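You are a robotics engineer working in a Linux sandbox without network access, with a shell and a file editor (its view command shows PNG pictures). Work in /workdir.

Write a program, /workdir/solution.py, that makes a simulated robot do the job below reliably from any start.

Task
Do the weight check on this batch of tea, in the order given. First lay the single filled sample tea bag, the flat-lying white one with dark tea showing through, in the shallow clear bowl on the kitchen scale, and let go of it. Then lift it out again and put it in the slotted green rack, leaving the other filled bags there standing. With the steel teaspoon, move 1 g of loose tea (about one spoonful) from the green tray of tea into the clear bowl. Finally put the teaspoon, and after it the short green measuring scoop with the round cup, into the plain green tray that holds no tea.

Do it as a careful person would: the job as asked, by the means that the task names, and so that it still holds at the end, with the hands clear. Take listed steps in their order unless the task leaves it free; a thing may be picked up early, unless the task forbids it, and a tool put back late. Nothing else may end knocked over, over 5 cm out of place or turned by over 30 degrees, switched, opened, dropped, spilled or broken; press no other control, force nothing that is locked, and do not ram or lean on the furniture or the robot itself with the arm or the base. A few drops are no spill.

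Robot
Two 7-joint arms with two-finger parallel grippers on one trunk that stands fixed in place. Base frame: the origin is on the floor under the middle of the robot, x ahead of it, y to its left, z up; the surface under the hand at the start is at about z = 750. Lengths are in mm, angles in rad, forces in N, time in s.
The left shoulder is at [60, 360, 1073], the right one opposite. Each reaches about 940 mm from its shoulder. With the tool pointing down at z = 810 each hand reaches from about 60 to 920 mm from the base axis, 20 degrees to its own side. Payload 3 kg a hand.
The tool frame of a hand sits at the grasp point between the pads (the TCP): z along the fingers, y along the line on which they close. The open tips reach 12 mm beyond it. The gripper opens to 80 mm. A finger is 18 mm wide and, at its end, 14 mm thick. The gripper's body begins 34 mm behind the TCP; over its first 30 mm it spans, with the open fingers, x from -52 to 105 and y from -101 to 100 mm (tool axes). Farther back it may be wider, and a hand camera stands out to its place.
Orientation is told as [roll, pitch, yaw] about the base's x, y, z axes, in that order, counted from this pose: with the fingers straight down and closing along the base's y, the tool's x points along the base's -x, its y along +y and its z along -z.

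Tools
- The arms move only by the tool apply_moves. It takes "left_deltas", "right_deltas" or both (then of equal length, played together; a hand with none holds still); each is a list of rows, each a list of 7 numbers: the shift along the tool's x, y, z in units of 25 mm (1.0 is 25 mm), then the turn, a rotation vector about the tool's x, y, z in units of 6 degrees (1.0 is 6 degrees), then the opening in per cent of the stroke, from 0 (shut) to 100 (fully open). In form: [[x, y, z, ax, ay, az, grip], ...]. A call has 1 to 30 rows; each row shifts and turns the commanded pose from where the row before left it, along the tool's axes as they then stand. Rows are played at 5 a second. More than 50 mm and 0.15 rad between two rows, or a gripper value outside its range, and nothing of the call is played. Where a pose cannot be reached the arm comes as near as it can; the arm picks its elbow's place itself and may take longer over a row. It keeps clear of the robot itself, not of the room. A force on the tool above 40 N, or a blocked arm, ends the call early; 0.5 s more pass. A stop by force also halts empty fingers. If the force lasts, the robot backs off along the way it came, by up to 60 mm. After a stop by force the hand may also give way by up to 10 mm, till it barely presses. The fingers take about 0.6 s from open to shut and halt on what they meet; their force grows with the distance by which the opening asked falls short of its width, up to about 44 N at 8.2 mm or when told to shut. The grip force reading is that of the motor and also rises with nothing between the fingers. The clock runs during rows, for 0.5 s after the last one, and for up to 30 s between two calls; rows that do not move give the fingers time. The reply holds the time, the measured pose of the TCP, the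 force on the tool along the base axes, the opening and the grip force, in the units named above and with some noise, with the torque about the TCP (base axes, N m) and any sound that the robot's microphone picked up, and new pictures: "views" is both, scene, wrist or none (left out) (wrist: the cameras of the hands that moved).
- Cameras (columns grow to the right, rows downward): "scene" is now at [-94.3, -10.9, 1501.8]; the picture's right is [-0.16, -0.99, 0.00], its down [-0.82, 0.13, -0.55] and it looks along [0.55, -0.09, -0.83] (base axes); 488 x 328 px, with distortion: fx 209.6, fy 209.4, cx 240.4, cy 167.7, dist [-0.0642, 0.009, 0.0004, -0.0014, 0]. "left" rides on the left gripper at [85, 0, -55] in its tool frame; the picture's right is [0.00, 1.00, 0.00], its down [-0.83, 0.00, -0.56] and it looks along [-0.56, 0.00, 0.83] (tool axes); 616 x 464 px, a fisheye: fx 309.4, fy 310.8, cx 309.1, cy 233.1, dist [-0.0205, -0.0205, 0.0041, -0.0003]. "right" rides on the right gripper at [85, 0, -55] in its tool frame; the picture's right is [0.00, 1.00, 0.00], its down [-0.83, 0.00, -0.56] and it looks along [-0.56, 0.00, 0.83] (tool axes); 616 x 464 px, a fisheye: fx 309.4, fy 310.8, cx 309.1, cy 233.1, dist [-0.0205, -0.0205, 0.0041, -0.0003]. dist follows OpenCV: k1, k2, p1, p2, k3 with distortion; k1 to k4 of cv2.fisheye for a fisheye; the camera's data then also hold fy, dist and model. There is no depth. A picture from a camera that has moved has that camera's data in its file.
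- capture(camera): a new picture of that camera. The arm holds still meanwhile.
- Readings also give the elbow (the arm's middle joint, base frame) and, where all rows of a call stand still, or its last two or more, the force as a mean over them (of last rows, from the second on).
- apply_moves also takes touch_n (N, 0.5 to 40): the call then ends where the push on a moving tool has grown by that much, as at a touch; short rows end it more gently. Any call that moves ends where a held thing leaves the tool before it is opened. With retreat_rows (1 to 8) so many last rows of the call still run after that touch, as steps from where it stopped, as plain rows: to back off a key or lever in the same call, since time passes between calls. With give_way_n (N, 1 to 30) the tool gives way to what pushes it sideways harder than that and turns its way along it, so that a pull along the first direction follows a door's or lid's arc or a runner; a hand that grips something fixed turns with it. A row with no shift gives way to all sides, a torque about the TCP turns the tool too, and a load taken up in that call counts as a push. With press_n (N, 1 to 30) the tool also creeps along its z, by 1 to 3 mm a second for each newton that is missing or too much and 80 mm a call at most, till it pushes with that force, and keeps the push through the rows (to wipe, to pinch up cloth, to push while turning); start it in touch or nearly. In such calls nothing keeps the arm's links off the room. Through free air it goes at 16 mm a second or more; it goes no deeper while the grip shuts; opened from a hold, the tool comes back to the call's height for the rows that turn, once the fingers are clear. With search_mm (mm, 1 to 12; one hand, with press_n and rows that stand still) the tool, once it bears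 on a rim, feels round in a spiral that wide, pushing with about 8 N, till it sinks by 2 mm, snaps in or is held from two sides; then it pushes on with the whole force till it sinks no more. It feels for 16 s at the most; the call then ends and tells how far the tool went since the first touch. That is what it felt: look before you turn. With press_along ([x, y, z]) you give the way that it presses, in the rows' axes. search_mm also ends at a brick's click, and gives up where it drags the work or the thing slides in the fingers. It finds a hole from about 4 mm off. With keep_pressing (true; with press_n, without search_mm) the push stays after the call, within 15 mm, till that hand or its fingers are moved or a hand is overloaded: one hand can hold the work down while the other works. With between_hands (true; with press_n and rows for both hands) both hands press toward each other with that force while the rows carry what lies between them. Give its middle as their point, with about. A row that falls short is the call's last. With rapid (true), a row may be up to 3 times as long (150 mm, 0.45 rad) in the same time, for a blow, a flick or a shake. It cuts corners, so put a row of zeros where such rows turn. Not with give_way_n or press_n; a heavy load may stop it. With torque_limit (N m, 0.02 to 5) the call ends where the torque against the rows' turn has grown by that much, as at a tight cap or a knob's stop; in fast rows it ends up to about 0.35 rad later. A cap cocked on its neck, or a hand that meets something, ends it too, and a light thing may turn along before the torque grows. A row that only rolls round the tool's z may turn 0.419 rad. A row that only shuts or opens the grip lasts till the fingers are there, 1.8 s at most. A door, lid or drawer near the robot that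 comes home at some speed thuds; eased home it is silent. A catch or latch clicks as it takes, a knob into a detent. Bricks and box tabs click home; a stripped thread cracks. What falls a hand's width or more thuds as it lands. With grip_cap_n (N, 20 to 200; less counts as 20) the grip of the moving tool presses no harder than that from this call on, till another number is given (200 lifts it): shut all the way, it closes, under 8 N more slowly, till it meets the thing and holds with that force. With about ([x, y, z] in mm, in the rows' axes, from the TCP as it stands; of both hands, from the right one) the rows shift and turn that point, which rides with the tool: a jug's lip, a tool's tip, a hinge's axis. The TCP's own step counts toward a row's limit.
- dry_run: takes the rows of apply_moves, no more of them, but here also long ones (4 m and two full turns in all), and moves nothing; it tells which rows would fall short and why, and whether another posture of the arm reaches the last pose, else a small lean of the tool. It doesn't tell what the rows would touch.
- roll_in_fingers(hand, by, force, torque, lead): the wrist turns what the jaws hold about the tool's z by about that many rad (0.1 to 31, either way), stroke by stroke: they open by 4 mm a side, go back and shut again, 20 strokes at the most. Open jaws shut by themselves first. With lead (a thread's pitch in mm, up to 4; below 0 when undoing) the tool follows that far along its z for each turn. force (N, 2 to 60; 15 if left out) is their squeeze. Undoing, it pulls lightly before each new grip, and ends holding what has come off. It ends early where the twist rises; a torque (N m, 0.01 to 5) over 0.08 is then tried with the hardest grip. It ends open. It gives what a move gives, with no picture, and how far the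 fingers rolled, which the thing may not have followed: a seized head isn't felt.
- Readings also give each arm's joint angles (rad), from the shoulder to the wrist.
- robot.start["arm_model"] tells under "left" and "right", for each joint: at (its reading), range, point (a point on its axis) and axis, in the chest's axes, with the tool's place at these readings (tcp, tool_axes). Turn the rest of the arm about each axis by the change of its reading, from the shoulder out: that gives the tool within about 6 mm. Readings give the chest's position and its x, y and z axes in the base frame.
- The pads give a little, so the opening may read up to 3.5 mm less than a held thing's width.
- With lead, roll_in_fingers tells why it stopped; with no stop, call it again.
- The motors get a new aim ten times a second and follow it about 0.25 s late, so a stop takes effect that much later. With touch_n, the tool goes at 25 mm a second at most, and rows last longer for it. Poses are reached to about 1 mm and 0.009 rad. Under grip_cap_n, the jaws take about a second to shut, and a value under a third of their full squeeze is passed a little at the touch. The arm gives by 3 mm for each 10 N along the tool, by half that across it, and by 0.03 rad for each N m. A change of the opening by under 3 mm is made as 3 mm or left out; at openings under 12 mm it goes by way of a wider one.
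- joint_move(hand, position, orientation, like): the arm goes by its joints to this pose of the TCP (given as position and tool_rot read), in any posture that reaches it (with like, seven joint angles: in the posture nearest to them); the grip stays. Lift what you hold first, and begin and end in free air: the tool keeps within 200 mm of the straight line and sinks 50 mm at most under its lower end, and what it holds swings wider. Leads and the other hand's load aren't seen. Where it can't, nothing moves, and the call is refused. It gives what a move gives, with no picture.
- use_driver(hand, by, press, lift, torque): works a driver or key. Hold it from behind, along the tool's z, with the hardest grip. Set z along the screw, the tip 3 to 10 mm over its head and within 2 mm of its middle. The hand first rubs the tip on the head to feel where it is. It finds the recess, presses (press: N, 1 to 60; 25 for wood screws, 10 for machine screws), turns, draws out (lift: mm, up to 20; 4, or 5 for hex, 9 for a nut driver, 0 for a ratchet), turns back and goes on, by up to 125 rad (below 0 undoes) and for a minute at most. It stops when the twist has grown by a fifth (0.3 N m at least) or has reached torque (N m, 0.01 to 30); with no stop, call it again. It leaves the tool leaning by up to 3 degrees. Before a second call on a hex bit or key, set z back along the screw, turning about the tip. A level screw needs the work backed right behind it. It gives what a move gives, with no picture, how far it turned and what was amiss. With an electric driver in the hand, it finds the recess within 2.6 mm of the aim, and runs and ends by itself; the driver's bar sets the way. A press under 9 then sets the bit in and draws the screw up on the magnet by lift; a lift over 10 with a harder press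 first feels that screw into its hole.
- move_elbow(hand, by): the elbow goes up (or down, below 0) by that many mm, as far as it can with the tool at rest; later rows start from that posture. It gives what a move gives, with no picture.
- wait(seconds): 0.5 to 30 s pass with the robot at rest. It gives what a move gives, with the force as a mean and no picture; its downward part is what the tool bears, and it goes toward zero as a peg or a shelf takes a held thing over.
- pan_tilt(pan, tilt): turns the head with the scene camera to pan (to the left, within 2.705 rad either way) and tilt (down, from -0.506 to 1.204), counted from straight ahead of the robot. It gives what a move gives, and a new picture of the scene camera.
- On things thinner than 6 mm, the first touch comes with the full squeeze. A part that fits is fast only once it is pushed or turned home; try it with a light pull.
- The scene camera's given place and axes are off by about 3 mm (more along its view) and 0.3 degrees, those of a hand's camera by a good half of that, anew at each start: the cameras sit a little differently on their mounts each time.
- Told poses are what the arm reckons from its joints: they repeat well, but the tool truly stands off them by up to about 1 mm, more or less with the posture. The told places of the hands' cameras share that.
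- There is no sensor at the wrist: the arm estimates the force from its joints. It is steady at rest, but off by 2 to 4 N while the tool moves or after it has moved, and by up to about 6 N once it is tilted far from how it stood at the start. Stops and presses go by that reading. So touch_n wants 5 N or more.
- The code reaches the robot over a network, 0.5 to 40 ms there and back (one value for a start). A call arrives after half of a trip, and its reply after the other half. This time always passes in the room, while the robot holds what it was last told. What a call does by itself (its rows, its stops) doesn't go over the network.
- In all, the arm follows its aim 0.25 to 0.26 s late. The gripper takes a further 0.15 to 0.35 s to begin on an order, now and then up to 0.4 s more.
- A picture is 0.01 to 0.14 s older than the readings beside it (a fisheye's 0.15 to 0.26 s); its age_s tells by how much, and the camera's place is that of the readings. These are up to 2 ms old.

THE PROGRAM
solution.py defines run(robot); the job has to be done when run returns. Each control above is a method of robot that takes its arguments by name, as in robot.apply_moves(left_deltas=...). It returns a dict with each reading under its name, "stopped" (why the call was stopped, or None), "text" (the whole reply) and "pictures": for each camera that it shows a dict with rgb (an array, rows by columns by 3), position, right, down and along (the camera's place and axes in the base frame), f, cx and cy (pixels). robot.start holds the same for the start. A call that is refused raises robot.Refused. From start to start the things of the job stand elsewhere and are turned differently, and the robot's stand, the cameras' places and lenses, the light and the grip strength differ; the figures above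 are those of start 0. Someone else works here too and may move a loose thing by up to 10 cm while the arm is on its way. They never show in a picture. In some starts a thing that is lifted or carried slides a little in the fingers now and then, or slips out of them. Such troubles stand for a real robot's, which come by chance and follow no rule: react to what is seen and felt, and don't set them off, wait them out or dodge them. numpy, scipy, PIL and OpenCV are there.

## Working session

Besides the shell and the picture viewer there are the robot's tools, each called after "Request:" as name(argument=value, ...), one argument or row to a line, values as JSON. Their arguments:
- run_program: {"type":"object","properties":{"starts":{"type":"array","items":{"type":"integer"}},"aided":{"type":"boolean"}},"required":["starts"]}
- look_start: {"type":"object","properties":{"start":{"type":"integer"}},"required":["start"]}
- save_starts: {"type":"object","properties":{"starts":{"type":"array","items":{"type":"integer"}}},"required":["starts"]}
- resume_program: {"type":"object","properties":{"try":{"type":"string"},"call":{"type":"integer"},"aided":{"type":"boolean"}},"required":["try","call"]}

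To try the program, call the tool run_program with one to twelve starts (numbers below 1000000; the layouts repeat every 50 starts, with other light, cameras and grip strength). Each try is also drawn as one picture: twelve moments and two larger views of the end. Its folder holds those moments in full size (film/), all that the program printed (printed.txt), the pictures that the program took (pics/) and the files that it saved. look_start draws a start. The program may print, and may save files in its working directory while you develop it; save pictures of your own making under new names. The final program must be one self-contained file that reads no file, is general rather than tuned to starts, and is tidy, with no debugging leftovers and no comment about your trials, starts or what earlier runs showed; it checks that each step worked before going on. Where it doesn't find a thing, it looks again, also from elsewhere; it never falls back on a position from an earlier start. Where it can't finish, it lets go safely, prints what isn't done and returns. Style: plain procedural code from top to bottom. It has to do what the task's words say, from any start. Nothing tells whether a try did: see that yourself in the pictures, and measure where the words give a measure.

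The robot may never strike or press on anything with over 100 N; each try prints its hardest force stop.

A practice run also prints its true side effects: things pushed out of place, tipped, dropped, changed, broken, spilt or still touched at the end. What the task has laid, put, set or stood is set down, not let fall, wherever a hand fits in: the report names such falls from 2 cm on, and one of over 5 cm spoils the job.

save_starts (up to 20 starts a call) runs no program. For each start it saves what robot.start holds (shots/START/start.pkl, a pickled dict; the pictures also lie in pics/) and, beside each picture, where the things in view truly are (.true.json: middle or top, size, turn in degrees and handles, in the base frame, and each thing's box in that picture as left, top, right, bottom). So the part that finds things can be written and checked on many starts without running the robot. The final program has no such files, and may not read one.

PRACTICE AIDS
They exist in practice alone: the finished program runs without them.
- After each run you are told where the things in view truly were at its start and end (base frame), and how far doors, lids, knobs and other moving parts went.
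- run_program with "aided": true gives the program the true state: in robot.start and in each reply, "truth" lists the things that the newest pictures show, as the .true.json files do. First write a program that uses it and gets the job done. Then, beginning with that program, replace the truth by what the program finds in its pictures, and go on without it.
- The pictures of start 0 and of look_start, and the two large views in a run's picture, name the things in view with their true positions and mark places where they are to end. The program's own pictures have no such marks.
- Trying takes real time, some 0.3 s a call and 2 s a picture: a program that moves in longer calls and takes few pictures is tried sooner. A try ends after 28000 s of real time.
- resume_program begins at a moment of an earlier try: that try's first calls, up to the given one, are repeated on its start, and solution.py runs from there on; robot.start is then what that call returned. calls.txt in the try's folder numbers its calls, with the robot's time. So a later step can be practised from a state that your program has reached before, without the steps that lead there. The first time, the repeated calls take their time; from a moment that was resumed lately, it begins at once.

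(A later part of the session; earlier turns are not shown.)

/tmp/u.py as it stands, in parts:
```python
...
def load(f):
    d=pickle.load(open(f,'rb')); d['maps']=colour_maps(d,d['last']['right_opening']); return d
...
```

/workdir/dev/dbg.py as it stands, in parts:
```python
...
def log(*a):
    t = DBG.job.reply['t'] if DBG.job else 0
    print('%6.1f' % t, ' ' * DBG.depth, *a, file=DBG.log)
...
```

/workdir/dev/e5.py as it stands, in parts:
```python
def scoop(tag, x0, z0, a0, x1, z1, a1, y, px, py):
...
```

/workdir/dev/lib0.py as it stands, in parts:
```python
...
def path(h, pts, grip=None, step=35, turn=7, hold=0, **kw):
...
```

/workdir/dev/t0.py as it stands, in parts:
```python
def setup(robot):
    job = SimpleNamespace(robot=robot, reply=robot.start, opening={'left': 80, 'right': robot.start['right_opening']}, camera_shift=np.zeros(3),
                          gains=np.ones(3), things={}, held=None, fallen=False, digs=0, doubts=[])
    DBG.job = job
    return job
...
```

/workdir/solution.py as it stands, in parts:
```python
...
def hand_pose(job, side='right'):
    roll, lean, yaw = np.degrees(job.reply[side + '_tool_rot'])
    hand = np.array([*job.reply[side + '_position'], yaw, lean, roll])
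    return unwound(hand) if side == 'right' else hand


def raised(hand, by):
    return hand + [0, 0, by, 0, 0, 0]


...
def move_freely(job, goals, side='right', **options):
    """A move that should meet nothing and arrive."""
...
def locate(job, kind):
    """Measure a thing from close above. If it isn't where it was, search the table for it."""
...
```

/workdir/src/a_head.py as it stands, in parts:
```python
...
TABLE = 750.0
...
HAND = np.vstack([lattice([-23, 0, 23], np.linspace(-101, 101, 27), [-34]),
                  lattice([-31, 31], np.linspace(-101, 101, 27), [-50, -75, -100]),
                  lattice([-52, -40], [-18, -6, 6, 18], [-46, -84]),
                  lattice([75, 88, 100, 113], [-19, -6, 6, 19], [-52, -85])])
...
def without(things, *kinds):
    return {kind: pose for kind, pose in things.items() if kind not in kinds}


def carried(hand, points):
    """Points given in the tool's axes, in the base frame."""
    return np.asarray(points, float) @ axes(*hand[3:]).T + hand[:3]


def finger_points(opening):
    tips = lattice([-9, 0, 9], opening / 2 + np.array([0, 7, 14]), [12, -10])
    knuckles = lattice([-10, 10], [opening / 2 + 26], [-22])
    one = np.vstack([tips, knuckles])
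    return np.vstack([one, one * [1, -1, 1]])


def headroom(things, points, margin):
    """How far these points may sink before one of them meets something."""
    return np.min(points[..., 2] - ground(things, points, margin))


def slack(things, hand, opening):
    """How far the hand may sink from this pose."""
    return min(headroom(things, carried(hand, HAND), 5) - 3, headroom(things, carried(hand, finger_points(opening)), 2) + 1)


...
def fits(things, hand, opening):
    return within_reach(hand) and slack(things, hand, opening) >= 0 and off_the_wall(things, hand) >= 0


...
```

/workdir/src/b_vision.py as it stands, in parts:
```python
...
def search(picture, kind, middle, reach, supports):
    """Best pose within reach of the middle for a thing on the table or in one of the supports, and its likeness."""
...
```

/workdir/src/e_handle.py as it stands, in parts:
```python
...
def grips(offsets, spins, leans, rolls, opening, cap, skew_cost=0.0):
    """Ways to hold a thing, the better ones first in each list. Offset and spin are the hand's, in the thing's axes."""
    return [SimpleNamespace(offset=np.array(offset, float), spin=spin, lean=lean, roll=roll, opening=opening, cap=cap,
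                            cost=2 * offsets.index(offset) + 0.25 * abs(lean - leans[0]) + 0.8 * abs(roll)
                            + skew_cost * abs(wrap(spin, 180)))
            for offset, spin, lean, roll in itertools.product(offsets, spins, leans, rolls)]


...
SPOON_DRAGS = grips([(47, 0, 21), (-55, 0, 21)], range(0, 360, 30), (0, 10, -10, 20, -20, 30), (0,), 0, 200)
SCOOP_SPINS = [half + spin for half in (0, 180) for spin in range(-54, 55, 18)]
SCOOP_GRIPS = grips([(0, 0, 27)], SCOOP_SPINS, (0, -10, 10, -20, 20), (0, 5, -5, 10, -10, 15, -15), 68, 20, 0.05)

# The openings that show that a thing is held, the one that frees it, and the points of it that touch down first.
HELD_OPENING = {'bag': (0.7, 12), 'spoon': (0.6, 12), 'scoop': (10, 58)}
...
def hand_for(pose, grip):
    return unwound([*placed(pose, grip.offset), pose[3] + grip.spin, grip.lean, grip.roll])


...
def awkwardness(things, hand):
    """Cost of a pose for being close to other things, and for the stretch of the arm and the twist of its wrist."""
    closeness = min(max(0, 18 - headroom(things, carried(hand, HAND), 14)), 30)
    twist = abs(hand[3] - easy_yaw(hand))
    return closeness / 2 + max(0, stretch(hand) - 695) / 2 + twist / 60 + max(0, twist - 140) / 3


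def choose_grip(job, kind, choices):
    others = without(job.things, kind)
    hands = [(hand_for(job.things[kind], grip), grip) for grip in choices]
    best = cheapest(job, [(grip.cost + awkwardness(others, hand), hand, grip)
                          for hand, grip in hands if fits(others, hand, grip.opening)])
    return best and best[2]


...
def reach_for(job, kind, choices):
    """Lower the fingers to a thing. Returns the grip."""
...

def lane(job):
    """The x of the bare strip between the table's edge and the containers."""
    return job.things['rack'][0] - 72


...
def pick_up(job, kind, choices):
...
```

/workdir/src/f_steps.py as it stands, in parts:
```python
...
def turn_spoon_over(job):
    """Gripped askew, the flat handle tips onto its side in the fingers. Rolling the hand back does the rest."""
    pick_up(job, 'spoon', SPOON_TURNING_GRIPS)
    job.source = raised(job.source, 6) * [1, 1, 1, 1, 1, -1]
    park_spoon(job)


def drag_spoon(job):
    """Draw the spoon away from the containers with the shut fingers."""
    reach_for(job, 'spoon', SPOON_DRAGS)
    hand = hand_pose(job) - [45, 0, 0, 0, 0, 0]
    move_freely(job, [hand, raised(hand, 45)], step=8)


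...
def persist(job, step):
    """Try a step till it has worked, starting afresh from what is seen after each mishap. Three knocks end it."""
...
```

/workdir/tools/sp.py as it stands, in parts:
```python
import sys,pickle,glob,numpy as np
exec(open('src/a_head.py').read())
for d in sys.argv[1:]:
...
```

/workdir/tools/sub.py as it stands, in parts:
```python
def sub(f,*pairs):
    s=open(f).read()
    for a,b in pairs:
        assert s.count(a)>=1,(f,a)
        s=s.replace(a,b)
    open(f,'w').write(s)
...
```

```bash
cd /workdir; cat src/f_steps.py
```

```text
# ---------------------------------------------------------------- the tea bag

def take_bag(job, *choices):
    """Pinch the bag with the first of these grips that there is room for, or else fetch it out by one end."""
    if job.things['bag'][2] == TABLE or lies_in(job, 'bag', 'bowl') or lies_in(job, 'bag', 'rack'):
        for ways in choices:
            if choose_grip(job, 'bag', ways):
                return pick_up(job, 'bag', ways)
    pick_up(job, 'bag', BAG_CORNER_GRIPS)
    raise Mishap('the bag has to be laid flat first')


def put_in_bowl(job):
    """Lay the held bag in the bowl, turned so that there is room to take it again the way the rack needs it."""
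    def can_be_taken(yaw):
        pose = np.array([*job.things['bowl'][:2], ground(job.things, job.things['bowl'][:3]), yaw])
        return any(fits(job.things, hand_for(pose, grip), grip.opening) for grip in BAG_GRIPS_FOR_RACK[:12])

    good = {yaw for yaw in range(0, 360, 15) if can_be_taken(yaw)}
    yaws = [yaw for yaw in good if {(yaw - 15) % 360, (yaw + 15) % 360} <= good] or range(0, 360, 15)
    put_in(job, 'bowl', [(0, 0)], [job.grip.spin + yaw for yaw in yaws], (job.grip.lean,))


def lay_bag_in_bowl(job):
    locate(job, 'bowl')
    if not is_put_in(job, 'bag', 'bowl', BAG_GRIPS):
        take_bag(job, BAG_GRIPS)
        put_in_bowl(job)


def put_bag_in_rack(job):
    """The bag is laid crosswise on the strip of floor in front of the standing bags."""
    for kind in ('rack', 'bowl'):
        locate(job, kind)
    if is_put_in(job, 'bag', 'rack', BAG_GRIPS_FOR_RACK):
        return
    take_bag(job, BAG_GRIPS_FOR_RACK, BAG_GRIPS)
    if abs(wrap(job.grip.spin)) != 90:
        put_in_bowl(job)
        pick_up(job, 'bag', BAG_GRIPS_FOR_RACK)
    put_in(job, 'rack', [(0, -45), (0, -57), (0, -20)], (0,), (-10, -14, -18), (0, 5, 10))


# ---------------------------------------------------------------- the teaspoon

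SPOON_TIP = np.array([70.0, 0.0, 7.5])
# How far the spoon may have slid, drooped and rolled in the fingers.
SLIP_FOR_SPOONING = (6.5, 10, 13.5)
SLIP_FOR_CARRYING = (9, 25, 25)


def park_spoon(job):
    """Lay the held spoon on the table in front of the trays, pointing at them: there is room for every grip."""
    tray, height = job.things['tea tray'], job.source[2] - job.origin[2] + TABLE + 1
    lean, roll = job.source[4] + np.clip(job.droop, -10, 15), job.source[5]
    for along, yaw, beside in itertools.product((-163, -185), (0, 20, -20), (40, 80, 0, 120, 160)):
        tip = np.array([*placed(tray, [along, beside, 0]), tray[3] + yaw])
        pose = np.array([*placed(tip, -SPOON_TIP)[:2], TABLE, tip[3]])
        hand = unwound([0, 0, height, pose[3] + job.grip.spin, lean, roll])
        hand[:2] = (pose - pose_of_held(job, hand))[:2]
        if (ground(job.things, placed(pose, SPOON_OUTLINE), 15).max() == TABLE and fits(job.things, raised(hand, 4), 18)
                and fits(job.things, hand_for(pose, SPOON_GRIP), 50)):
            return set_down(job, hand)
    set_down(job, job.source)


def roll_of_spoon(job):
    """How far the spoon lies rolled, seen from the side: 180 if it is upside down."""
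    pose = job.things['spoon']
    yaw = wrap(pose[3] + 90, 180)
    travel(job, hand_with_camera_at(pose[:3] + turn(yaw) @ [-130, 0, 150], yaw, -10), opening=80)
    picture = look(job)
    if sharpen(picture, 'upturned spoon', pose)[1] > sharpen(picture, 'spoon', pose)[1] + 0.15:
        return 180
    return max(SPOON_ROLLS, key=lambda roll: sharpen(picture, ('spoon', roll), pose)[1])


def turn_spoon_over(job):
    """Gripped askew, the flat handle tips onto its side in the fingers. Rolling the hand back does the rest."""
    pick_up(job, 'spoon', SPOON_TURNING_GRIPS)
    job.source = raised(job.source, 6) * [1, 1, 1, 1, 1, -1]
    park_spoon(job)


def drag_spoon(job):
    """Draw the spoon away from the containers with the shut fingers."""
    reach_for(job, 'spoon', SPOON_DRAGS)
    hand = hand_pose(job) - [45, 0, 0, 0, 0, 0]
    move_freely(job, [hand, raised(hand, 45)], step=8)


def take_spoon(job):
    """Pick the spoon up by its handle, with the camera over its bowl.

    The flat handle is held by its edges and tips over if it is held askew, so the hand rolls the way the spoon lies.
    If it lies upside down, or there is no room for that grip, it is first laid the way the grip needs it.
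    """
    for _ in range(5):
        locate(job, 'spoon')
        roll = roll_of_spoon(job)
        if roll == 180:
            if choose_grip(job, 'spoon', SPOON_TURNING_GRIPS):
                turn_spoon_over(job)
            else:
                drag_spoon(job)
        elif choose_grip(job, 'spoon', SPOON_GRIPS[-int(roll / 12)]):
            pick_up(job, 'spoon', SPOON_GRIPS[-int(roll / 12)])
            job.grip, job.tip = SPOON_GRIP, in_tool(SPOON_GRIP, SPOON_TIP)
            return
        elif choose_grip(job, 'spoon', SPOON_NECK_GRIPS):
            pick_up(job, 'spoon', SPOON_NECK_GRIPS)
            park_spoon(job)
        else:
            drag_spoon(job)
    raise Mishap('the spoon cannot be laid ready for the grip')


def spoon_hand(job, tip, yaw, tilt):
    """The hand's pose that has the spoon's tip at this place, the spoon pointing along yaw and tilted tip down."""
    angles = [yaw + 180, job.grip.lean + job.droop - tilt, 0]
    return unwound([*(tip - axes(*angles) @ job.tip), *angles])


def measure_spoon(job):
    """See over the bare table how far the empty spoon has slid, drooped and rolled in the fingers."""
    tray = job.things['tea tray']
    _, rim, weights = edge('red', SPOON_OUTLINE[np.r_[-13:0, 0:12]], 1, (0.4, 1, 1.8), (0.4, 1, 1.8))

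    def slipped(slip, points):
        slide, droop, roll, swing, aside = slip
        pivot, rotation = np.array([-15, 0, 7]), turn(0, droop - 8) @ turn(swing, 0, roll) @ turn(0, 8)
        return in_tool(job.grip, (points + [slide, 0, 0] - pivot) @ rotation.T + pivot + [0, aside, 0])

    for beside in (0, 70, -50):
        carry(job, spoon_hand(job, placed(tray, [-172, beside, 72]), tray[3], 0))
        picture, hand = look(job), hand_pose(job)

        def misfit(slip):
            return weights @ sample(picture, picture['maps']['red'], carried(hand, slipped(slip, rim)))

        def settled(roll):
            rough = min(itertools.product(range(-24, 25, 2), range(-12, 41, 4), [roll], [-roll / 8], [0]), key=misfit)
            simplex = rough + np.vstack([np.zeros(5), np.diag([1, 2, 5, 1, 1])])
            return minimize(misfit, rough, method='Nelder-Mead', options={'initial_simplex': simplex, 'xatol': 0.1})

        best = min(map(settled, (-16, 0, 16)), key=lambda result: result.fun)
        if best.fun < -0.7:
            job.tip, job.droop = slipped(best.x, SPOON_TIP), best.x[1]
            job.middle, job.load = slipped(best.x, np.zeros(3)), slipped(best.x, UNDERSIDE['spoon'])
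            return best.x[:3] + [0, 0, 2.5]
    return None


def hold_spoon(job, limits):
    """Have the spoon sit well in the fingers; lay it down and take it anew if it doesn't."""
    for _ in range(5):
        if not job.held:
            take_spoon(job)
        slip = measure_spoon(job) if job.reply['right_opening'] > 3.8 else None
        if slip is not None and np.all(np.abs(slip) < limits):
            return
        park_spoon(job)
    raise Mishap('the spoon does not sit well in the fingers')


# ---------------------------------------------------------------- the loose tea

# The leaves fall in small clumps. One of them shades about 40 square mm of the bowl and weighs about 0.084 g.
GRAMS_PER_AREA = 0.084 / 40
WANTED_GRAMS = 1.0
# Pouring stops at the first of these amounts; a further spoonful is only fetched below the second.
ENOUGH_GRAMS = 0.84
LEAST_GRAMS = 0.8
# Heights of the spoon's tip over the table. They leave room for the spoon to droop.
CARRY_HEIGHT = 130
POUR_HEIGHT = 80
STEEPEST = 62


def shaded_area(picture, bowl):
    """Area of the bowl that the leaves cover, counted by the light they take away, so that blur doesn't matter."""
    steps = np.arange(-76, 76.1, 0.5)
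    points = lattice(steps, steps, [0]).reshape(len(steps), len(steps), 3)
    radius = np.hypot(points[..., 0], points[..., 1])
    points[..., 2] = np.interp(radius, [45, 60, 70, 79], [37, 44, 55, 70])
    light = sample(picture, picture['rgb'].mean(axis=2).astype(np.float32), points + bowl[:3])
    blank = cv2.medianBlur(cv2.morphologyEx(light, cv2.MORPH_CLOSE, np.ones((61, 61))).astype(np.uint8), 21)
    _, blobs = cv2.connectedComponents(((light < 0.75 * blank) & (radius < 72)).astype(np.uint8))
    leaves = np.isin(blobs, blobs[(light < 0.5 * blank) & (blobs > 0)])
    leaves = cv2.dilate(leaves.astype(np.uint8), np.ones((7, 7))) > 0
    bare = (~leaves & (radius < 72)).astype(np.float32)
    blank = cv2.GaussianBlur(light * bare, (0, 0), 10)[leaves] / (cv2.GaussianBlur(bare, (0, 0), 10)[leaves] + 1e-9)
    return np.sum(1 - (light[leaves] / blank) ** 2.2) / 4


def weigh_by_eye(job):
    """Grams of tea in the bowl. The spoon stays over the tea tray meanwhile."""
    tray, bowl = job.things['tea tray'], job.things['bowl']
    x, y, _ = (bowl[:3] - tray[:3]) @ turn(tray[3])
    carry(job, spoon_hand(job, placed(tray, [np.clip(x + 25, -80, 80), np.sign(y) * 50, CARRY_HEIGHT]), tray[3], -8), step=25)
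    picture = look(job)
    for kind in ('bowl', 'tea tray'):
        check_in_passing(job, picture, kind)
    return GRAMS_PER_AREA * shaded_area(picture, sharpen(picture, 'bowl', bowl)[0])


def dig(job, beside, reach):
    """Push the spoon from the middle of the tray into the far heap, this far, and lift it out level."""
    tray = job.things['tea tray']

    def at(along, height, tilt):
        return spoon_hand(job, placed(tray, [along, beside, height]), tray[3], tilt)

    carry(job, at(33, 100, 0))
    job.digs, job.laden = job.digs + 1, True
    move_freely(job, [at(33, 57, 20)])
    move_freely(job, [at(33, 21, 20)], step=12)
    move_freely(job, [at(reach, 20.5, 12), at(reach + 3, 52, 0), at(reach, 90, -8)], step=8, twist=3)
    move_freely(job, [at(reach - 40, CARRY_HEIGHT, -8)], step=22)
    check_hold(job)


def pour(job, place, spot_in_place, yaw, tilt):
    """Tilt the spoon this far with its tip over a spot of a container, and level it again."""
    def at(height, tip_tilt):
        return spoon_hand(job, placed(job.things[place], [*spot_in_place, height]), yaw, tip_tilt)

    carry(job, at(CARRY_HEIGHT, -8), step=25)
    move_freely(job, [at(POUR_HEIGHT + 10, 14), at(POUR_HEIGHT, tilt)], step=15, twist=5, rest=2)
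    move_freely(job, [at(POUR_HEIGHT + 10, 14), at(CARRY_HEIGHT, -8)], step=20)
    check_hold(job)


def empty_spoon(job):
    """Tip what is left on the spoon back into the tea tray."""
    tray, job.laden = job.things['tea tray'], False
    for yaw, along in itertools.product(range(0, -181, -30), (-30, -55)):
        hand = spoon_hand(job, placed(tray, [along, 0, POUR_HEIGHT]), tray[3] + yaw, 68)
        if fits(job.things, hand, 6) and reachable(job, hand):
            return pour(job, 'tea tray', (along, 0), tray[3] + yaw, 68)
    raise Mishap('the spoon cannot be tipped over the tea tray')


def trickle(job, grams):
    """Tilt the spoon over the bowl, a little more steeply each time, till there is enough or the spoon is empty.

    The handle tapers, so the opening tells when the spoon has slid too far in the fingers to go on.
    """
    tilt, snug = 12, job.reply['right_opening']
    for spot_in_bowl in itertools.cycle([(-5, -16), (-5, 14), (-20, 0)]):
        if grams >= ENOUGH_GRAMS or tilt >= STEEPEST or abs(job.reply['right_opening'] - snug) > 0.7:
            return grams
        tilt = min(STEEPEST, tilt + max(3, 6 * (WANTED_GRAMS - grams)) + 6 * (tilt < 30))
        pour(job, 'bowl', spot_in_bowl, job.things['tea tray'][3], tilt)
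        grams = weigh_by_eye(job)


def dose_tea(job):
    for kind in ('plain tray', 'bowl', 'tea tray'):
        locate(job, kind)
    hold_spoon(job, SLIP_FOR_SPOONING)
    grams = weigh_by_eye(job)
    while grams < LEAST_GRAMS:
        if job.digs == 15:
            raise Mishap('the spoon brings up too little tea')
        beside = (0, -30, 30)[job.digs % 3]
        dig(job, beside, min(98, (81 if grams < WANTED_GRAMS / 2 else 75) - (4 if beside else 0) + 8 * (job.digs // 3)))
        grams = trickle(job, grams)
        empty_spoon(job)
        if grams < LEAST_GRAMS:
            hold_spoon(job, SLIP_FOR_SPOONING)
    print(f'tea in the bowl: about {grams:.2f} g')


# ---------------------------------------------------------------- tidying up

def stow_spoon(job):
    if not job.held:
        locate(job, 'plain tray')
        if is_put_in(job, 'spoon', 'plain tray', SPOON_GRIPS[0]):
            return
    hold_spoon(job, SLIP_FOR_CARRYING)
    put_in(job, 'plain tray', [(x, -28) for x in range(30, -41, -10)], (180,), np.arange(-16, 21, 2) + job.droop)


def stow_scoop(job):
    locate(job, 'plain tray')
    if is_put_in(job, 'scoop', 'plain tray', SCOOP_GRIPS):
        return
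    pick_up(job, 'scoop', SCOOP_GRIPS)
    put_in(job, 'plain tray', [(-86, 0), (-76, 0), (-66, 0)], SCOOP_SPINS, job.grip.lean + np.array([0, -5, 5, -10, 10]))


# ---------------------------------------------------------------- the job

def take_stock(job):
    move_freely(job, [[400, 480, 1080, 0, 0, 0]], side='left')
    survey(job, CONTAINERS + LOOSE)
    calibrate_camera(job)


def recover(job):
    """After a mishap: note where a lost thing will have fallen, get the hand clear, and lay down what it still holds."""
    move(job, [], rest=2)
    if job.held and not holding(job):
        job.things[job.held] = pose_of_held(job, hand_pose(job))
        job.held, job.fallen = None, True
        move(job, [], opening=job.grip.opening, rest=3)
    if hand_pose(job)[2] < TABLE + 120:
        move(job, [raised(hand_pose(job), 40)], step=15)
    unwind(job)
    if job.held == 'spoon':
        if job.laden:
            empty_spoon(job)
        park_spoon(job)
    elif dangles(job):
        set_down(job, spare_place(job))
    elif job.held:
        set_down(job, job.source)


def persist(job, step):
    """Try a step till it has worked, starting afresh from what is seen after each mishap. Three knocks end it."""
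    knocks = 0
    for attempt in range(12):
        try:
            if attempt:
                recover(job)
            step(job)
            return True
        except (Mishap, job.robot.Refused) as mishap:
            print(f'{step.__name__}: {mishap}')
            knocks += 'force' in str(mishap) or 'blocked' in str(mishap)
            if knocks == 3:
                break
    return False


def withdraw(job):
    recover(job)
    travel(job, [450, -300, 1030, 0, 0, 0], opening=80)


def run(robot):
    job = SimpleNamespace(robot=robot, reply=robot.start, opening={'left': 80, 'right': 80}, camera_shift=np.zeros(3),
                          gains=white_balance(robot.start['pictures']['right']), things={}, held=None, fallen=False, digs=0, doubts=[])
    steps = [(take_stock, 'find the things'),
             (lay_bag_in_bowl, 'lay the sample bag in the bowl'),
             (put_bag_in_rack, 'put the sample bag in the rack'),
             (dose_tea, 'spoon 1 g of tea into the bowl'),
             (stow_spoon, 'put the teaspoon in the plain tray'),
             (stow_scoop, 'put the scoop in the plain tray')]
    while steps and persist(job, steps[0][0]):
        steps.pop(0)
    persist(job, withdraw)
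    print('not done: ' + '; '.join(text for _, text in steps) if steps else 'done')
```

```bash
cd /workdir; cat dev/dbg.py dev/t0.py dev/t6.py tools/build.sh tools/lg.py; ls runs | tail -15; ls runs/041_start162 | head; cat runs/041_start162/printed.txt | head -30
```

```text
# ---- debugging wrapper (dev only)
import pickle, sys, functools
np.set_printoptions(precision=1, suppress=True, linewidth=200)
DBG = SimpleNamespace(n=0, truth=None, job=None, log=open('log.txt', 'w', buffering=1), depth=0)
NAME={'tea tray':'tea tray','plain tray':'bright green tray','rack':'slotted rack','basket':'pink basket','bowl':'weighing bowl','bag':'sample tea bag','spoon':'teaspoon','scoop':'measuring scoop'}
def log(*a):
    t = DBG.job.reply['t'] if DBG.job else 0
    print('%6.1f' % t, ' ' * DBG.depth, *a, file=DBG.log)
def truepose(k):
    for t in DBG.truth or []:
        if t['name']==NAME[k]:
            c=np.array([*t['centre'],t.get('yaw',0)],float)
            if k in('tea tray','plain tray','rack','basket','bowl'): c[3]+=90
            if k=='bag': c[3]-=90
            if k=='rack': c[0]-=163
            if k=='scoop': c[:3]=placed(c,[-11.7,0,0])
            return c, t.get('tilt')
def look(job):
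    DBG.job = job
    if abs(job.reply['right_joint angles'][2]) > 0.45:
        job.reply = job.robot.move_elbow(hand='right', by=200)
    move(job, [], rest=1)
    r = job.robot.capture(camera='right'); picture = r['pictures']['right']
    DBG.n += 1; DBG.truth = r.get('truth')
    f = sys._getframe(1)
    picture = shifted_camera(picture, job.camera_shift)
    d = dict(picture); d['truth'] = DBG.truth; d['last'] = {k: v for k, v in job.reply.items() if k not in ('pictures', 'truth')}; d['side'] = 'right'
    d['things'] = dict(job.things); d['hand'] = hand_pose(job); d['shift'] = job.camera_shift; d['gains'] = job.gains
    pickle.dump(d, open(f'p{DBG.n:03d}_{f.f_code.co_name}.pkl', 'wb'))
    picture['maps'] = colour_maps(picture, job.gains, job.reply['right_opening'])
    return picture
def fmt(v):
    if isinstance(v, SimpleNamespace): return 'job' if hasattr(v, 'robot') else 'grip(%s spin %s lean %s roll %s)' % (v.offset, v.spin, v.lean, v.roll)
    if isinstance(v, dict): return 'pic'
    if callable(v): return v.__name__
    if isinstance(v, list) and v and isinstance(v[0], SimpleNamespace): return '..'
    if isinstance(v, str) and v.startswith('stopped'): return v[:70]
    if isinstance(v, (list, range)) and len(v) > 4 or isinstance(v, np.ndarray) and v.size > 6: return '..'
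    if isinstance(v, float): return '%.2f' % v
    if isinstance(v, tuple): return '(' + ' '.join(fmt(x) for x in v) + ')'
    return str(v)
def traced(name, after=None):
    fn = globals()[name]
    @functools.wraps(fn)
    def w(job, *a, **k):
        DBG.job = job; DBG.depth += 1
        try: r = fn(job, *a, **k)
        except Exception as e:
            DBG.depth -= 1; log(name, *map(fmt, a), '!!', repr(e)[:200]); raise
        DBG.depth -= 1
        extra = after(job, r, *a) if after else ''
        if extra is not None: log(name, *map(fmt, a), '->', fmt(r), extra)
        return r
    globals()[name] = w
def _spot(job, r, pic, kind, middle, reach):
    if reach > 200: return None
    t = truepose(kind)
    if not t: return 'p%d' % DBG.n
    e = r[0] - t[0]; e[3] = wrap(e[3]); return 'p%d err %s tilt %s' % (DBG.n, e[[0, 1, 3]], t[1])
def _state(job, r, *a): return 'hand %s open %.1f f %.0f elbow %s' % (hand_pose(job), job.reply['right_opening'], job.reply['right_finger_force'], np.array(job.reply['right_elbow']).round())
def _meas(job, r, *a):
    t = truepose('spoon'); h = hand_pose(job)
    if not t or r is None: return 'p%d' % DBG.n
    return 'p%d truetilt %s mytilt %.1f open %.1f' % (DBG.n, t[1], 20 + r[1] - h[4], job.reply['right_opening'])
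def _move(job, r, goals, *a):
    return None if not r else 'hand %s F %s open %.1f' % (hand_pose(job), job.reply['right_force'], job.reply['right_opening'])
traced('spot', _spot); traced('move', _move); traced('check_in_passing', lambda j, r, *a: None)
traced('survey', lambda j, r, *a: str({k: v.round().tolist() for k, v in j.things.items()}))
traced('calibrate_camera', lambda j, r: 'shift %s bowl err %s' % (j.camera_shift, truepose('bowl') and (j.things['bowl'] - truepose('bowl')[0])[:2]))
for n in ('pick_up', 'set_down', 'recover', 'approach'): traced(n, _state)
traced('measure_spoon', _meas); traced('weigh_by_eye', lambda j, r: 'clumps %.1f p%d' % (r / GRAMS_PER_AREA / 40, DBG.n))
traced('roll_of_spoon', lambda j, r: 'tilt %s' % (truepose('spoon') or [0, None])[1])
for n in ('drag_spoon', 'turn_spoon_over', 'choose_grip', 'choose_drop', 'dig', 'pour', 'park_spoon', 'persist'): traced(n)

def setup(robot):
    job = SimpleNamespace(robot=robot, reply=robot.start, opening={'left': 80, 'right': robot.start['right_opening']}, camera_shift=np.zeros(3),
                          gains=np.ones(3), things={}, held=None, fallen=False, digs=0, doubts=[])
    DBG.job = job
    return job
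def side_views(job):
    pose = job.things['spoon']
    for side in (90, -90):
        for lean in (-10,):
            yaw = pose[3] + side
            hand = unwound(hand_with_camera_at(pose[:3] + turn(yaw) @ [-130, 0, 150], yaw, lean))
            log('side view', hand, within_reach(hand))
            travel(job, hand, opening=80); look(job)

def run(robot):
    job = setup(robot)
    p = pickle.load(open('/workdir/runs/039_start118/p020_locate.pkl', 'rb'))
    job.things = p['things']; job.camera_shift = p['shift']; job.gains = p['gains']; job.fallen = True
    persist(job, put_bag_in_rack)
#!/bin/bash
# build.sh [dbg] [extra files]
cd /workdir; cat src/[a-f]_*.py > solution.py
if [ "$1" = dbg ]; then shift; cat dev/dbg.py "$@" >> solution.py; fi
python3 -m py_compile solution.py && wc -l solution.py
# compact log: lg.py dir [regex to keep]
import sys,re
keep=sys.argv[2] if len(sys.argv)>2 else 'dig|measure|!!|recover|set_down|pick_up|check_in|park_spoon|calib|force on the tool passed|blocked|spot pic spoon.* 130'
for d in sys.argv[1].split(','):
    print('==',d); cur=[];tilt=None
    for l in open(f'runs/{d}/log.txt'):
        m=re.search(r'pour bowl \(.*\) \S+ (\S+) ->',l)
        if m: tilt=float(m[1]); continue
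        m=re.search(r'clumps (\S+)',l)
        if m: cur.append(('%.0f:'%tilt if tilt else '')+m[1]); tilt=None; continue
        if re.search(keep,l):
            if cur: print('         ',' '.join(cur)); cur=[]
            l=re.sub(r' elbow \[.*','',l.rstrip()); l=re.sub(r'\s+',' ',l).replace('-> None ','').replace('[ ','[')
            if 'spot pic' in l: l=re.sub(r'pic (\w+( \w+)?) \[.*?\]',r'\1',l)
            print(l[:170])
    if cur: print('         ',' '.join(cur))
039_start156
039_start157
040_start118
041_start158
041_start159
041_start160
041_start161
041_start162
041_start163
041_start164
041_start165
041_start166
041_start167
041_start168
041_start169
calls.txt
film
film.png
log.txt
p001_survey.pkl
p002_survey.pkl
p003_survey.pkl
p004_survey.pkl
p005_survey.pkl
p006_calibrate_camera.pkl
tea in the bowl: about 0.94 g
stow_scoop: stopped in row 7 (right hand): the held thing left the tool; the commanded pose is now the measured one
stow_scoop: there is no room to take the scoop
stow_scoop: there is no room to take the scoop
stow_scoop: there is no room to take the scoop
stow_scoop: there is no room to take the scoop
stow_scoop: there is no room to take the scoop
stow_scoop: there is no room to take the scoop
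stow_scoop: there is no room to take the scoop
stow_scoop: there is no room to take the scoop
stow_scoop: there is no room to take the scoop
stow_scoop: there is no room to take the scoop
stow_scoop: there is no room to take the scoop
not done: put the scoop in the plain tray
```

```bash
cd /workdir; python3 tools/lg.py 041_start164 | tail -40; tail -30 runs/041_start164/calls.txt | cut -c1-200
```

```text
== 041_start164
 57.4 calibrate_camera shift [1.6 -1.2 1.8] bowl err [-0.8 -0.8]
 81.5 pick_up bag .. hand [457.9 117.6 826.5 28.4 -10.2 0.1] open 2.0 f 20
 93.6 set_down [612.5 -238.5 806. -30. -10. 0. ] hand [612.2 -238.5 851.1 -30. -10. -0.4] open 32.0 f 0
 132.2 pick_up bag .. hand [621. -254.5 862. 209.6 -15. -0.2] open 1.9 f 20
 150.4 set_down [536.1 257.7 797.1 -0.1 -14. 0. ] hand [536.5 258.2 842.7 -0.1 -14.2 0. ] open 32.0 f 0
 170.0 spot spoon 130 -> ([449.1 -13. 750. 143. ] 0.34) p24 err [-0.9 -0. -0. ] tilt 0
 188.2 pick_up spoon .. hand [455.1 -7.1 823.6 -36.8 0. 0.1] open 4.4 f 39
 201.4 set_down [476. -46.1 764.4 181.5 0. 0.1] hand [475.5 -45.8 808.6 181.2 0. 0.1] open 18.4 f 0
 201.4 park_spoon -> None
 208.7 spot spoon 130 -> ([466.2 -47.3 750. 0.8] 0.30) p27 err [0.2 -1.3 -0.2] tilt 0
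 229.7 move [array([450.9, -47.4, 758. , 181. , 20. , 0. ])] -> stopped in row 7 (right hand): the force on the tool passed its limit hand [451.2 -47. 764.6 180.8 20.2 0.
 234.3 pick_up spoon .. hand [451.3 -47. 825.8 180.8 20.2 0. ] open 6.0 f 39
 236.0 measure_spoon -> [-0.2 1.3 -2.7] p30 truetilt 0 mytilt 1.4 open 6.0
          0.0
 249.2 dig 0 81 -> None
          24:1.6 35:1.6 40:2.6 45:4.4 49:5.1 52:5.1 56:5.0 59:4.9 62:6.7
 361.6 measure_spoon -> [3.3 1.2 -2.4] p41 truetilt 2 mytilt -0.4 open 6.0
 370.9 dig -30 71 -> None
          21:6.6 30:7.5 33:7.6 36:7.6 39:7.6 42:7.5 45:7.6 48:8.4 51:9.3 54:10.5
 498.2 measure_spoon -> [6.8 1.5 -1.7] p52 truetilt 3 mytilt 0.1 open 6.0
 512.3 set_down [703.7 62.2 784.3 183.1 11.5 0. ] hand [703.9 62.2 828.7 183.5 11.5 0.2] open 17.9 f 0
 519.5 spot spoon 130 -> ([722.4 62.9 753. 3. ] 0.29) p54 err [0.4 -0.1 0. ] tilt 0
 538.8 pick_up scoop .. hand [463.2 -211.7 836.7 -3.7 0. 0. ] open 49.8 f 18
 551.6 set_down [615.4 82. 781. 57. 0. 0. ] hand [616.1 81.8 824.9 57. 0.2 -0.3] open 58.8 f 0
 557.9 recover hand [660.5 81.8 908.1 0.1 15.3 0. ] open 79.7 f 0
311 522.3 s capture
312 525.6 s apply_moves
313 526.4 s apply_moves
314 526.4 s capture
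315 527.5 s dry_run
316 528.6 s apply_moves
317 529.3 s apply_moves
318 529.4 s capture
319 530.5 s apply_moves
320 532.2 s apply_moves
321 533.5 s apply_moves
322 535.6 s apply_moves
323 536.8 s apply_moves
324 538.8 s apply_moves
325 539.1 s dry_run
326 539.9 s apply_moves
327 542.8 s apply_moves
328 544.7 s apply_moves
329 545.4 s apply_moves
330 545.4 s capture
331 547.2 s apply_moves
332 549.0 s apply_moves
333 550.3 s apply_moves
334 551.6 s apply_moves
335 554.5 s apply_moves
336 555.2 s apply_moves
337 555.2 s capture
338 556.8 s apply_moves
339 557.9 s apply_moves
340 561.0 s apply_moves
```

```bash
cd /workdir; grep -n "force" runs/041_start164/log.txt | cut -c1-330; grep -h "passed its limit" runs/04[01]*/log.txt runs/03[89]*/log.txt | cut -c1-260 | head -20; grep -h "stopped in row" runs/041*/log.txt | sed 's/.*stopped in row [0-9]* (right hand): //' | cut -c1-40 | sort | uniq -c
```

```text
39: 183.6    move [array([440.8,  -6.9, 756. , -36.8,   0. ,   0. ])] -> stopped in row 8 (right hand): the force on the tool changed by as muc hand [441.5  -6.9 762.4 -37.2   0.    0. ] F [-2.3, 0.5, -1.2] open 20.1
49: 229.7    move [array([450.9, -47.4, 758. , 181. ,  20. ,   0. ])] -> stopped in row 7 (right hand): the force on the tool passed its limit  hand [451.2 -47.  764.6 180.8  20.2   0. ] F [-2.8, -0.7, 0.6] open 26.0
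 229.7    move [array([450.9, -47.4, 758. , 181. ,  20. ,   0. ])] -> stopped in row 7 (right hand): the force on the tool passed its limit  hand [451.2 -47.  764.6 180.8  20.2   0. ] F [-2.8, -0.7, 0.6] open 26.0
     27 the force on the tool changed by as muc 
      1 the force on the tool passed its limit  
      5 the held thing left the tool; the comma 
      4 the held thing left the tool; the comman
```

```bash
cd /workdir; tail -40 runs/041_start162/log.txt | cut -c1-220 | head -24; ls runs/041_start162 | tail -32 | tr '\n' ' '; grep -n "" runs/041_start162/calls.txt | sed -n '225,262p' | tr '\n' ';'
```

```text
 427.4   pick_up scoop .. !! Mishap('there is no room to take the scoop')
 430.3   recover -> None hand [ 666.7 -353.   906.1    0.3   14.9   -0.2] open 80.1 f 0 elbow [ 286. -355. 1309.]
 433.9   spot pic plain tray [789.1  37.  750.    3. ] 130 -> ([789.1  36.9 750.    3.1] 0.19) p56 err [-1.9  0.9  0.1] tilt 0
 438.2   spot pic scoop [ 621.1 -352.3  750.   111. ] 130 -> ([ 620.9 -352.3  750.   111.2] 0.24) p57 err [-1.1 -0.3  1.2] tilt 0
 438.2     choose_grip scoop .. -> None 
 438.2    approach scoop .. !! Mishap('there is no room to take the scoop')
 438.2   pick_up scoop .. !! Mishap('there is no room to take the scoop')
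 441.2   recover -> None hand [ 666.6 -352.8  905.2    0.3   15.3   -0.2] open 80.1 f 0 elbow [ 287. -356. 1308.]
 444.8   spot pic plain tray [789.1  36.9 750.    3.1] 130 -> ([789.   37.1 750.    3.1] 0.19) p58 err [-2.   1.1  0.1] tilt 0
 449.4   spot pic scoop [ 620.9 -352.3  750.   111.2] 130 -> ([ 621.1 -352.3  750.   111. ] 0.24) p59 err [-0.9 -0.3  1. ] tilt 0
 449.4     choose_grip scoop .. -> None 
 449.4    approach scoop .. !! Mishap('there is no room to take the scoop')
 449.4   pick_up scoop .. !! Mishap('there is no room to take the scoop')
 452.3   recover -> None hand [ 666.8 -353.1  905.7    0.1   14.6   -0.4] open 80.1 f 0 elbow [ 285. -357. 1309.]
 456.1   spot pic plain tray [789.   37.1 750.    3.1] 130 -> ([789.   37.2 750.    3. ] 0.19) p60 err [-2.   1.2  0. ] tilt 0
 460.4   spot pic scoop [ 621.1 -352.3  750.   111. ] 130 -> ([ 621.1 -352.5  750.   110.7] 0.24) p61 err [-0.9 -0.6  0.7] tilt 0
 460.4     choose_grip scoop .. -> None 
 460.4    approach scoop .. !! Mishap('there is no room to take the scoop')
 460.4   pick_up scoop .. !! Mishap('there is no room to take the scoop')
 463.3   recover -> None hand [ 666.4 -352.4  903.7    0.1   14.7    0.1] open 80.1 f 0 elbow [ 286. -358. 1309.]
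 467.1   spot pic plain tray [789.   37.2 750.    3. ] 130 -> ([788.7  36.8 750.    3.1] 0.18) p62 err [-2.3  0.8  0.1] tilt 0
 471.4   spot pic scoop [ 621.1 -352.5  750.   110.7] 130 -> ([ 620.8 -352.5  750.   110.7] 0.24) p63 err [-1.2 -0.5  0.7] tilt 0
 471.4     choose_grip scoop .. -> None 
 471.4    approach scoop .. !! Mishap('there is no room to take the scoop')
p039_measure_spoon.pkl p040_put_in.pkl p041_locate.pkl p042_locate.pkl p043_locate.pkl p044_approach.pkl p045_locate.pkl p046_locate.pkl p047_locate.pkl p048_locate.pkl p049_locate.pkl p050_locate.pkl p051_locate.pkl p052_locate.pkl p053_locate.pkl p054_locate.pkl p055_locate.pkl p056_locate.pkl p057_locate.pkl p058_locate.pkl p059_locate.pkl p060_locate.pkl p061_locate.pkl p062_locate.pkl p063_locate.pkl p064_locate.pkl p065_locate.pkl p066_locate.pkl p067_locate.pkl pics printed.txt solution.py 225:225 356.3 s apply_moves;226:226 357.1 s apply_moves;227:227 357.1 s capture;228:228 358.2 s apply_moves;229:229 359.9 s apply_moves;230:230 361.4 s apply_moves;231:231 363.1 s apply_moves;232:232 364.2 s apply_moves;233:233 366.2 s apply_moves;234:234 366.4 s dry_run;235:235 367.6 s apply_moves;236:236 369.7 s apply_moves;237:237 370.6 s apply_moves;238:238 372.7 s apply_moves;239:239 373.8 s apply_moves;240:240 376.7 s apply_moves;241:241 377.4 s apply_moves;242:242 377.4 s capture;243:243 380.9 s apply_moves;244:244 381.6 s apply_moves;245:245 381.6 s capture;246:246 383.0 s apply_moves;247:247 383.7 s apply_moves;248:248 383.7 s capture;249:249 385.5 s apply_moves;250:250 386.6 s apply_moves;251:251 389.6 s apply_moves;252:252 390.3 s apply_moves;253:253 390.3 s capture;254:254 393.9 s apply_moves;255:255 394.6 s apply_moves;256:256 394.6 s capture;257:257 396.4 s apply_moves;258:258 397.6 s apply_moves;259:259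 400.5 s apply_moves;260:260 401.2 s apply_moves;261:261 401.2 s capture;262:262 404.9 s apply_moves;
```

```bash
cd /workdir; cat tools/pk.py | head -30; python3 tools/pk.py view/a.png 2 1 runs/041_start162/p044_approach.pkl runs/041_start162/p047_locate.pkl; grep -n "" runs/041_start162/log.txt | sed -n '/pick_up scoop .. ->/,+10p' | cut -c1-260
```

```text
import sys,pickle,cv2,numpy as np
# pk.py out cols scale pkl...
out,cols,scale=sys.argv[1],int(sys.argv[2]),float(sys.argv[3]); fs=sys.argv[4:]
ims=[pickle.load(open(f,'rb'))['rgb'][:,:,::-1].copy() for f in fs]
h=max(i.shape[0] for i in ims);w=max(i.shape[1] for i in ims)
rows=(len(ims)+cols-1)//cols
M=np.zeros((rows*h,cols*w,3),np.uint8)
for k,i in enumerate(ims):
    cv2.putText(i,fs[k][-30:],(4,16),0,0.55,(0,255,255),1)
    M[k//cols*h:k//cols*h+i.shape[0],k%cols*w:k%cols*w+i.shape[1]]=i
if scale!=1: M=cv2.resize(M,None,fx=scale,fy=scale,interpolation=cv2.INTER_AREA if scale<1 else cv2.INTER_CUBIC)
cv2.imwrite(out,M)
80: 366.2   pick_up scoop .. -> None hand [ 550.4 -491.4  837.   -24.4  -19.9   15.3] open 47.9 f 17 elbow [ 229. -404. 1349.]
81: 366.2   choose_drop plain tray [(-86, 0), (-76, 0), (-66, 0)] .. [-20 -25 -15 -30 -10] (0) -> [712.5  41.1 783.9  39.1 -10.    0. ] 
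82: 369.7   move .. -> stopped in row 7 (right hand): the held thing left the tool; the comma hand [ 561.5 -322.4  868.8   -4.4  -16.7   10.3] F [0.4, -1.5, -0.1] open 33.2
83: 373.8   recover -> None hand [ 561.8 -322.4  908.8   -4.4  -16.7   10.3] open 68.0 f 0 elbow [ 166. -349. 1382.]
84: 377.4   spot pic plain tray [788.8  37.  750.    3.1] 130 -> ([788.9  37.4 750.    3.2] 0.18) p45 err [-2.1  1.4  0.2] tilt 0
85: 381.6   spot pic scoop [ 559.7 -324.7  750.   121.6] 130 -> ([ 620.3 -351.4  750.   111.7] 0.23) p46 err [-1.7  0.6  1.7] tilt 0
86: 383.7   spot pic scoop [ 620.3 -351.4  750.   111.7] 130 -> ([ 620.9 -352.2  750.   110.7] 0.24) p47 err [-1.1 -0.2  0.7] tilt 0
87: 383.7     choose_grip scoop .. -> None 
88: 383.7    approach scoop .. !! Mishap('there is no room to take the scoop')
89: 383.7   pick_up scoop .. !! Mishap('there is no room to take the scoop')
90: 386.6   recover -> None hand [ 664.8 -352.2  905.2    0.    15.2   -0.1] open 80.1 f 0 elbow [ 286. -352. 1309.]
```

View /workdir/view/a.png

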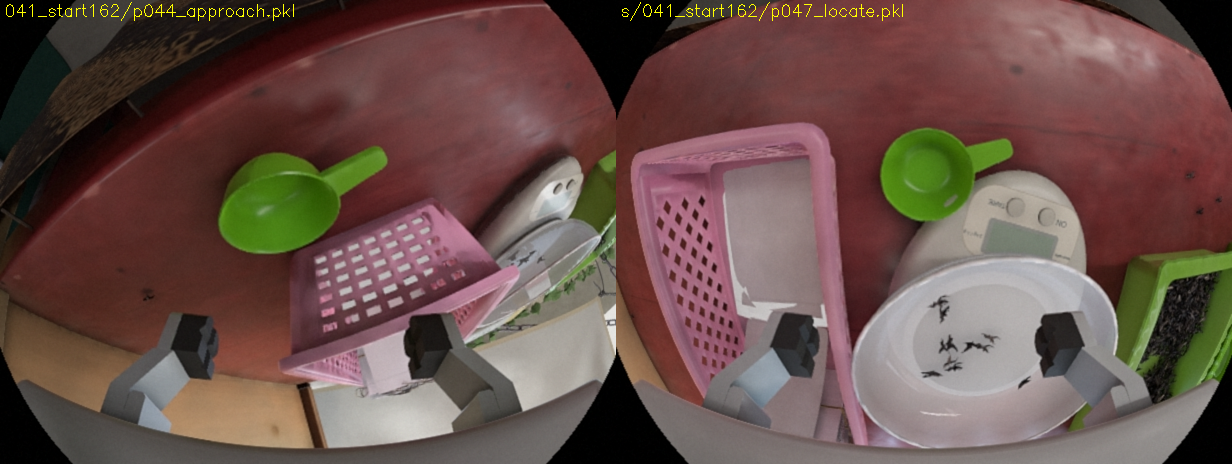

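```bash
cd /workdir; cat > /tmp/sc.py <<'E'
import glob,re
rows=[]
for f in sorted(glob.glob('runs/0[2-4]*/log.txt')):
    L=open(f).read().split('\n')
    for i,l in enumerate(L):
        if 'pick_up scoop' in l and 'no room' not in l:
            g=None
            for k in range(i,max(i-14,0),-1):
                m=re.search(r'approach scoop.*lean (\S+) roll (\S+)\)',L[k])
                if m: g=(int(m[1]),int(m[2])); break
            o=re.search(r'open (\S+)',l)
            lost='!!' in l or any('left the tool' in x for x in L[i:i+4])
            rows.append((g,lost,o and o[1],f.split('/')[1]))
from collections import defaultdict
d=defaultdict(list)
for g,lost,o,n in rows: d[g].append((lost,o,n))
for g,v in sorted(d.items(),key=lambda x:str(x[0])):
    print(g,len(v),'lost',[ (n,o) for l,o,n in v if l], 'open',sorted({o for l,o,n in v if o})[:1],sorted({o for l,o,n in v if o})[-1:])
E
python3 /tmp/sc.py
```

```text
(-10, 0) 5 lost [] open ['49.2'] ['49.7']
(-20, 0) 3 lost [] open ['48.3'] ['49.4']
(-20, 10) 1 lost [] open ['48.6'] ['48.6']
(-20, 15) 4 lost [('041_start162', '47.9')] open ['47.5'] ['48.1']
(0, 0) 58 lost [] open ['48.3'] ['49.9']
(10, 0) 12 lost [] open ['49.4'] ['49.7']
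(20, -5) 4 lost [] open ['49.5'] ['49.6']
```

```bash
cd /workdir; cat tools/sub.py; cat > /tmp/e.py <<'E'
import sys; sys.path.insert(0,'tools')
from sub import *
sub('src/a_head.py',('''    """How far the hand may sink from this pose."""
    return min(headroom(things, carried(hand, HAND), 5) - 3, headroom(things, carried(hand, finger_points(opening)), 2) + 1)
''','''    """How far the hand may sink from this pose. Shut fingers go where the thing that they draw keeps room for them."""
    fingers = headroom(things, carried(hand, finger_points(opening)), 2) + (1 if opening else 18)
    return min(headroom(things, carried(hand, HAND), 5) - 3, fingers)
'''))
sub('src/e_handle.py',('''SCOOP_GRIPS = grips([(0, 0, 27)], SCOOP_SPINS, (0, -10, 10, -20, 20), (0, 5, -5, 10, -10, 15, -15), 68, 20, 0.05)
''','''SCOOP_GRIPS = grips([(0, 0, 27)], SCOOP_SPINS, (0, -10, 10, -20, 20), (0, 5, -5, 10, -10, 15, -15), 68, 20, 0.05)
SCOOP_DRAGS = grips([(0, 0, 31)], range(0, 360, 15), (0, -10, 10, -20, 20), (0, 10, -10, 20, -20), 0, 200)
'''),('''def lane(job):''','''def drag(job, kind, choices, distance):
    """Draw a thing away from the containers with the shut fingers."""
    reach_for(job, kind, choices)
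    hand = hand_pose(job) - [distance, 0, 0, 0, 0, 0]
    move_freely(job, [hand, raised(hand, 45)], step=8)


def lane(job):'''))
sub('src/f_steps.py',('''def drag_spoon(job):
    """Draw the spoon away from the containers with the shut fingers."""
    reach_for(job, 'spoon', SPOON_DRAGS)
    hand = hand_pose(job) - [45, 0, 0, 0, 0, 0]
    move_freely(job, [hand, raised(hand, 45)], step=8)


''',''),('''                turn_spoon_over(job)
            else:
                drag_spoon(job)
''','''                turn_spoon_over(job)
            else:
                drag(job, 'spoon', SPOON_DRAGS, 45)
'''),('''        else:
            drag_spoon(job)
''','''        else:
            drag(job, 'spoon', SPOON_DRAGS, 45)
'''),('''        return
    pick_up(job, 'scoop', SCOOP_GRIPS)
''','''        return
    if job.things['scoop'][2] == TABLE and not choose_grip(job, 'scoop', SCOOP_GRIPS):
        drag(job, 'scoop', SCOOP_DRAGS, 35)
        locate(job, 'scoop')
    pick_up(job, 'scoop', SCOOP_GRIPS)
'''))
sub('dev/dbg.py',("'drag_spoon'","'drag'"))
E
python3 /tmp/e.py; cat > dev/t6.py <<'E'

def run(robot):
    job = setup(robot)
    p = pickle.load(open('/workdir/runs/041_start162/p047_locate.pkl', 'rb'))
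    job.things = p['things']; job.camera_shift = p['shift']; job.gains = p['gains']; job.fallen = True
    persist(job, stow_scoop)
    persist(job, withdraw)
E
tools/build.sh dbg dev/t0.py dev/t6.py; cat > /tmp/t.py <<'E'
import sys; sys.path.insert(0,'/workdir')
import os; os.chdir('/tmp')
from solution import *
p = pickle.load(open('/workdir/runs/041_start162/p047_locate.pkl', 'rb'))
th=p['things']; others=without(th,'scoop')
print(th)
for dx in (0,-35,-70):
  pose=th['scoop']+[dx,0,0,0]
  for name,G in (('drag',SCOOP_DRAGS),('grip',SCOOP_GRIPS)):
    o=[(g.cost+awkwardness(others,hand_for(pose,g)),hand_for(pose,g)) for g in G if fits(others,hand_for(pose,g),g.opening)]
    o.sort(key=lambda x:x[0]); print(dx,name,len(o),o[:2])
E
python3 /tmp/t.py
```

```text
def sub(f,*pairs):
    s=open(f).read()
    for a,b in pairs:
        assert s.count(a)>=1,(f,a)
        s=s.replace(a,b)
    open(f,'w').write(s)
def cut(f,a,b,new):
    s=open(f).read(); i=s.index(a); j=s.index(b,i); open(f,'w').write(s[:i]+new+s[j:])
1245 solution.py
{'tea tray': array([ 801.4, -130.2,  750. ,    1.5]), 'plain tray': array([788.9,  37.4, 750. ,   3.2]), 'rack': array([631.7, 264.2, 750. ,   0.2]), 'basket': array([ 745.2, -459.9,  750. ,   -0.9]), 'bowl': array([ 727.2, -314.9,  750. ,    0. ]), 'bag': array([629.6, 226.1, 776. , -84. ]), 'spoon': array([797.4,   8.5, 753. ,   3.5]), 'scoop': array([ 620.3, -351.4,  750. ,  111.7])}
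0 drag 10 [(np.float64(25.30829824568245), array([ 620.3, -351.4,  781. ,   81.7,    0. ,  -20. ])), (np.float64(25.965531666904937), array([ 620.3, -351.4,  781. ,   51.7,    0. ,  -20. ]))]
0 grip 0 []
-35 drag 94 [(np.float64(14.914747524202577), array([ 585.3, -351.4,  781. ,  -23.3,  -10. ,    0. ])), (np.float64(15.208383770409586), array([ 585.3, -351.4,  781. ,   96.7,    0. ,  -10. ]))]
-35 grip 8 [(np.float64(20.795427166974175), array([ 585.3, -351.4,  777. ,  -14.3,  -20. ,    0. ])), (np.float64(21.788560429814535), array([ 585.3, -351.4,  777. ,  165.7,   20. ,    0. ]))]
-70 drag 216 [(np.float64(3.404545258717826), array([ 550.3, -351.4,  781. ,   -8.3,  -10. ,    0. ])), (np.float64(3.904545258717826), array([ 550.3, -351.4,  781. ,  -38.3,  -10. ,    0. ]))]
-70 grip 147 [(np.float64(5.604545258717826), array([ 550.3, -351.4,  777. ,  -32.3,  -10. ,    0. ])), (np.float64(5.995454741282174), array([ 550.3, -351.4,  777. ,  147.7,   10. ,    0. ]))]
```

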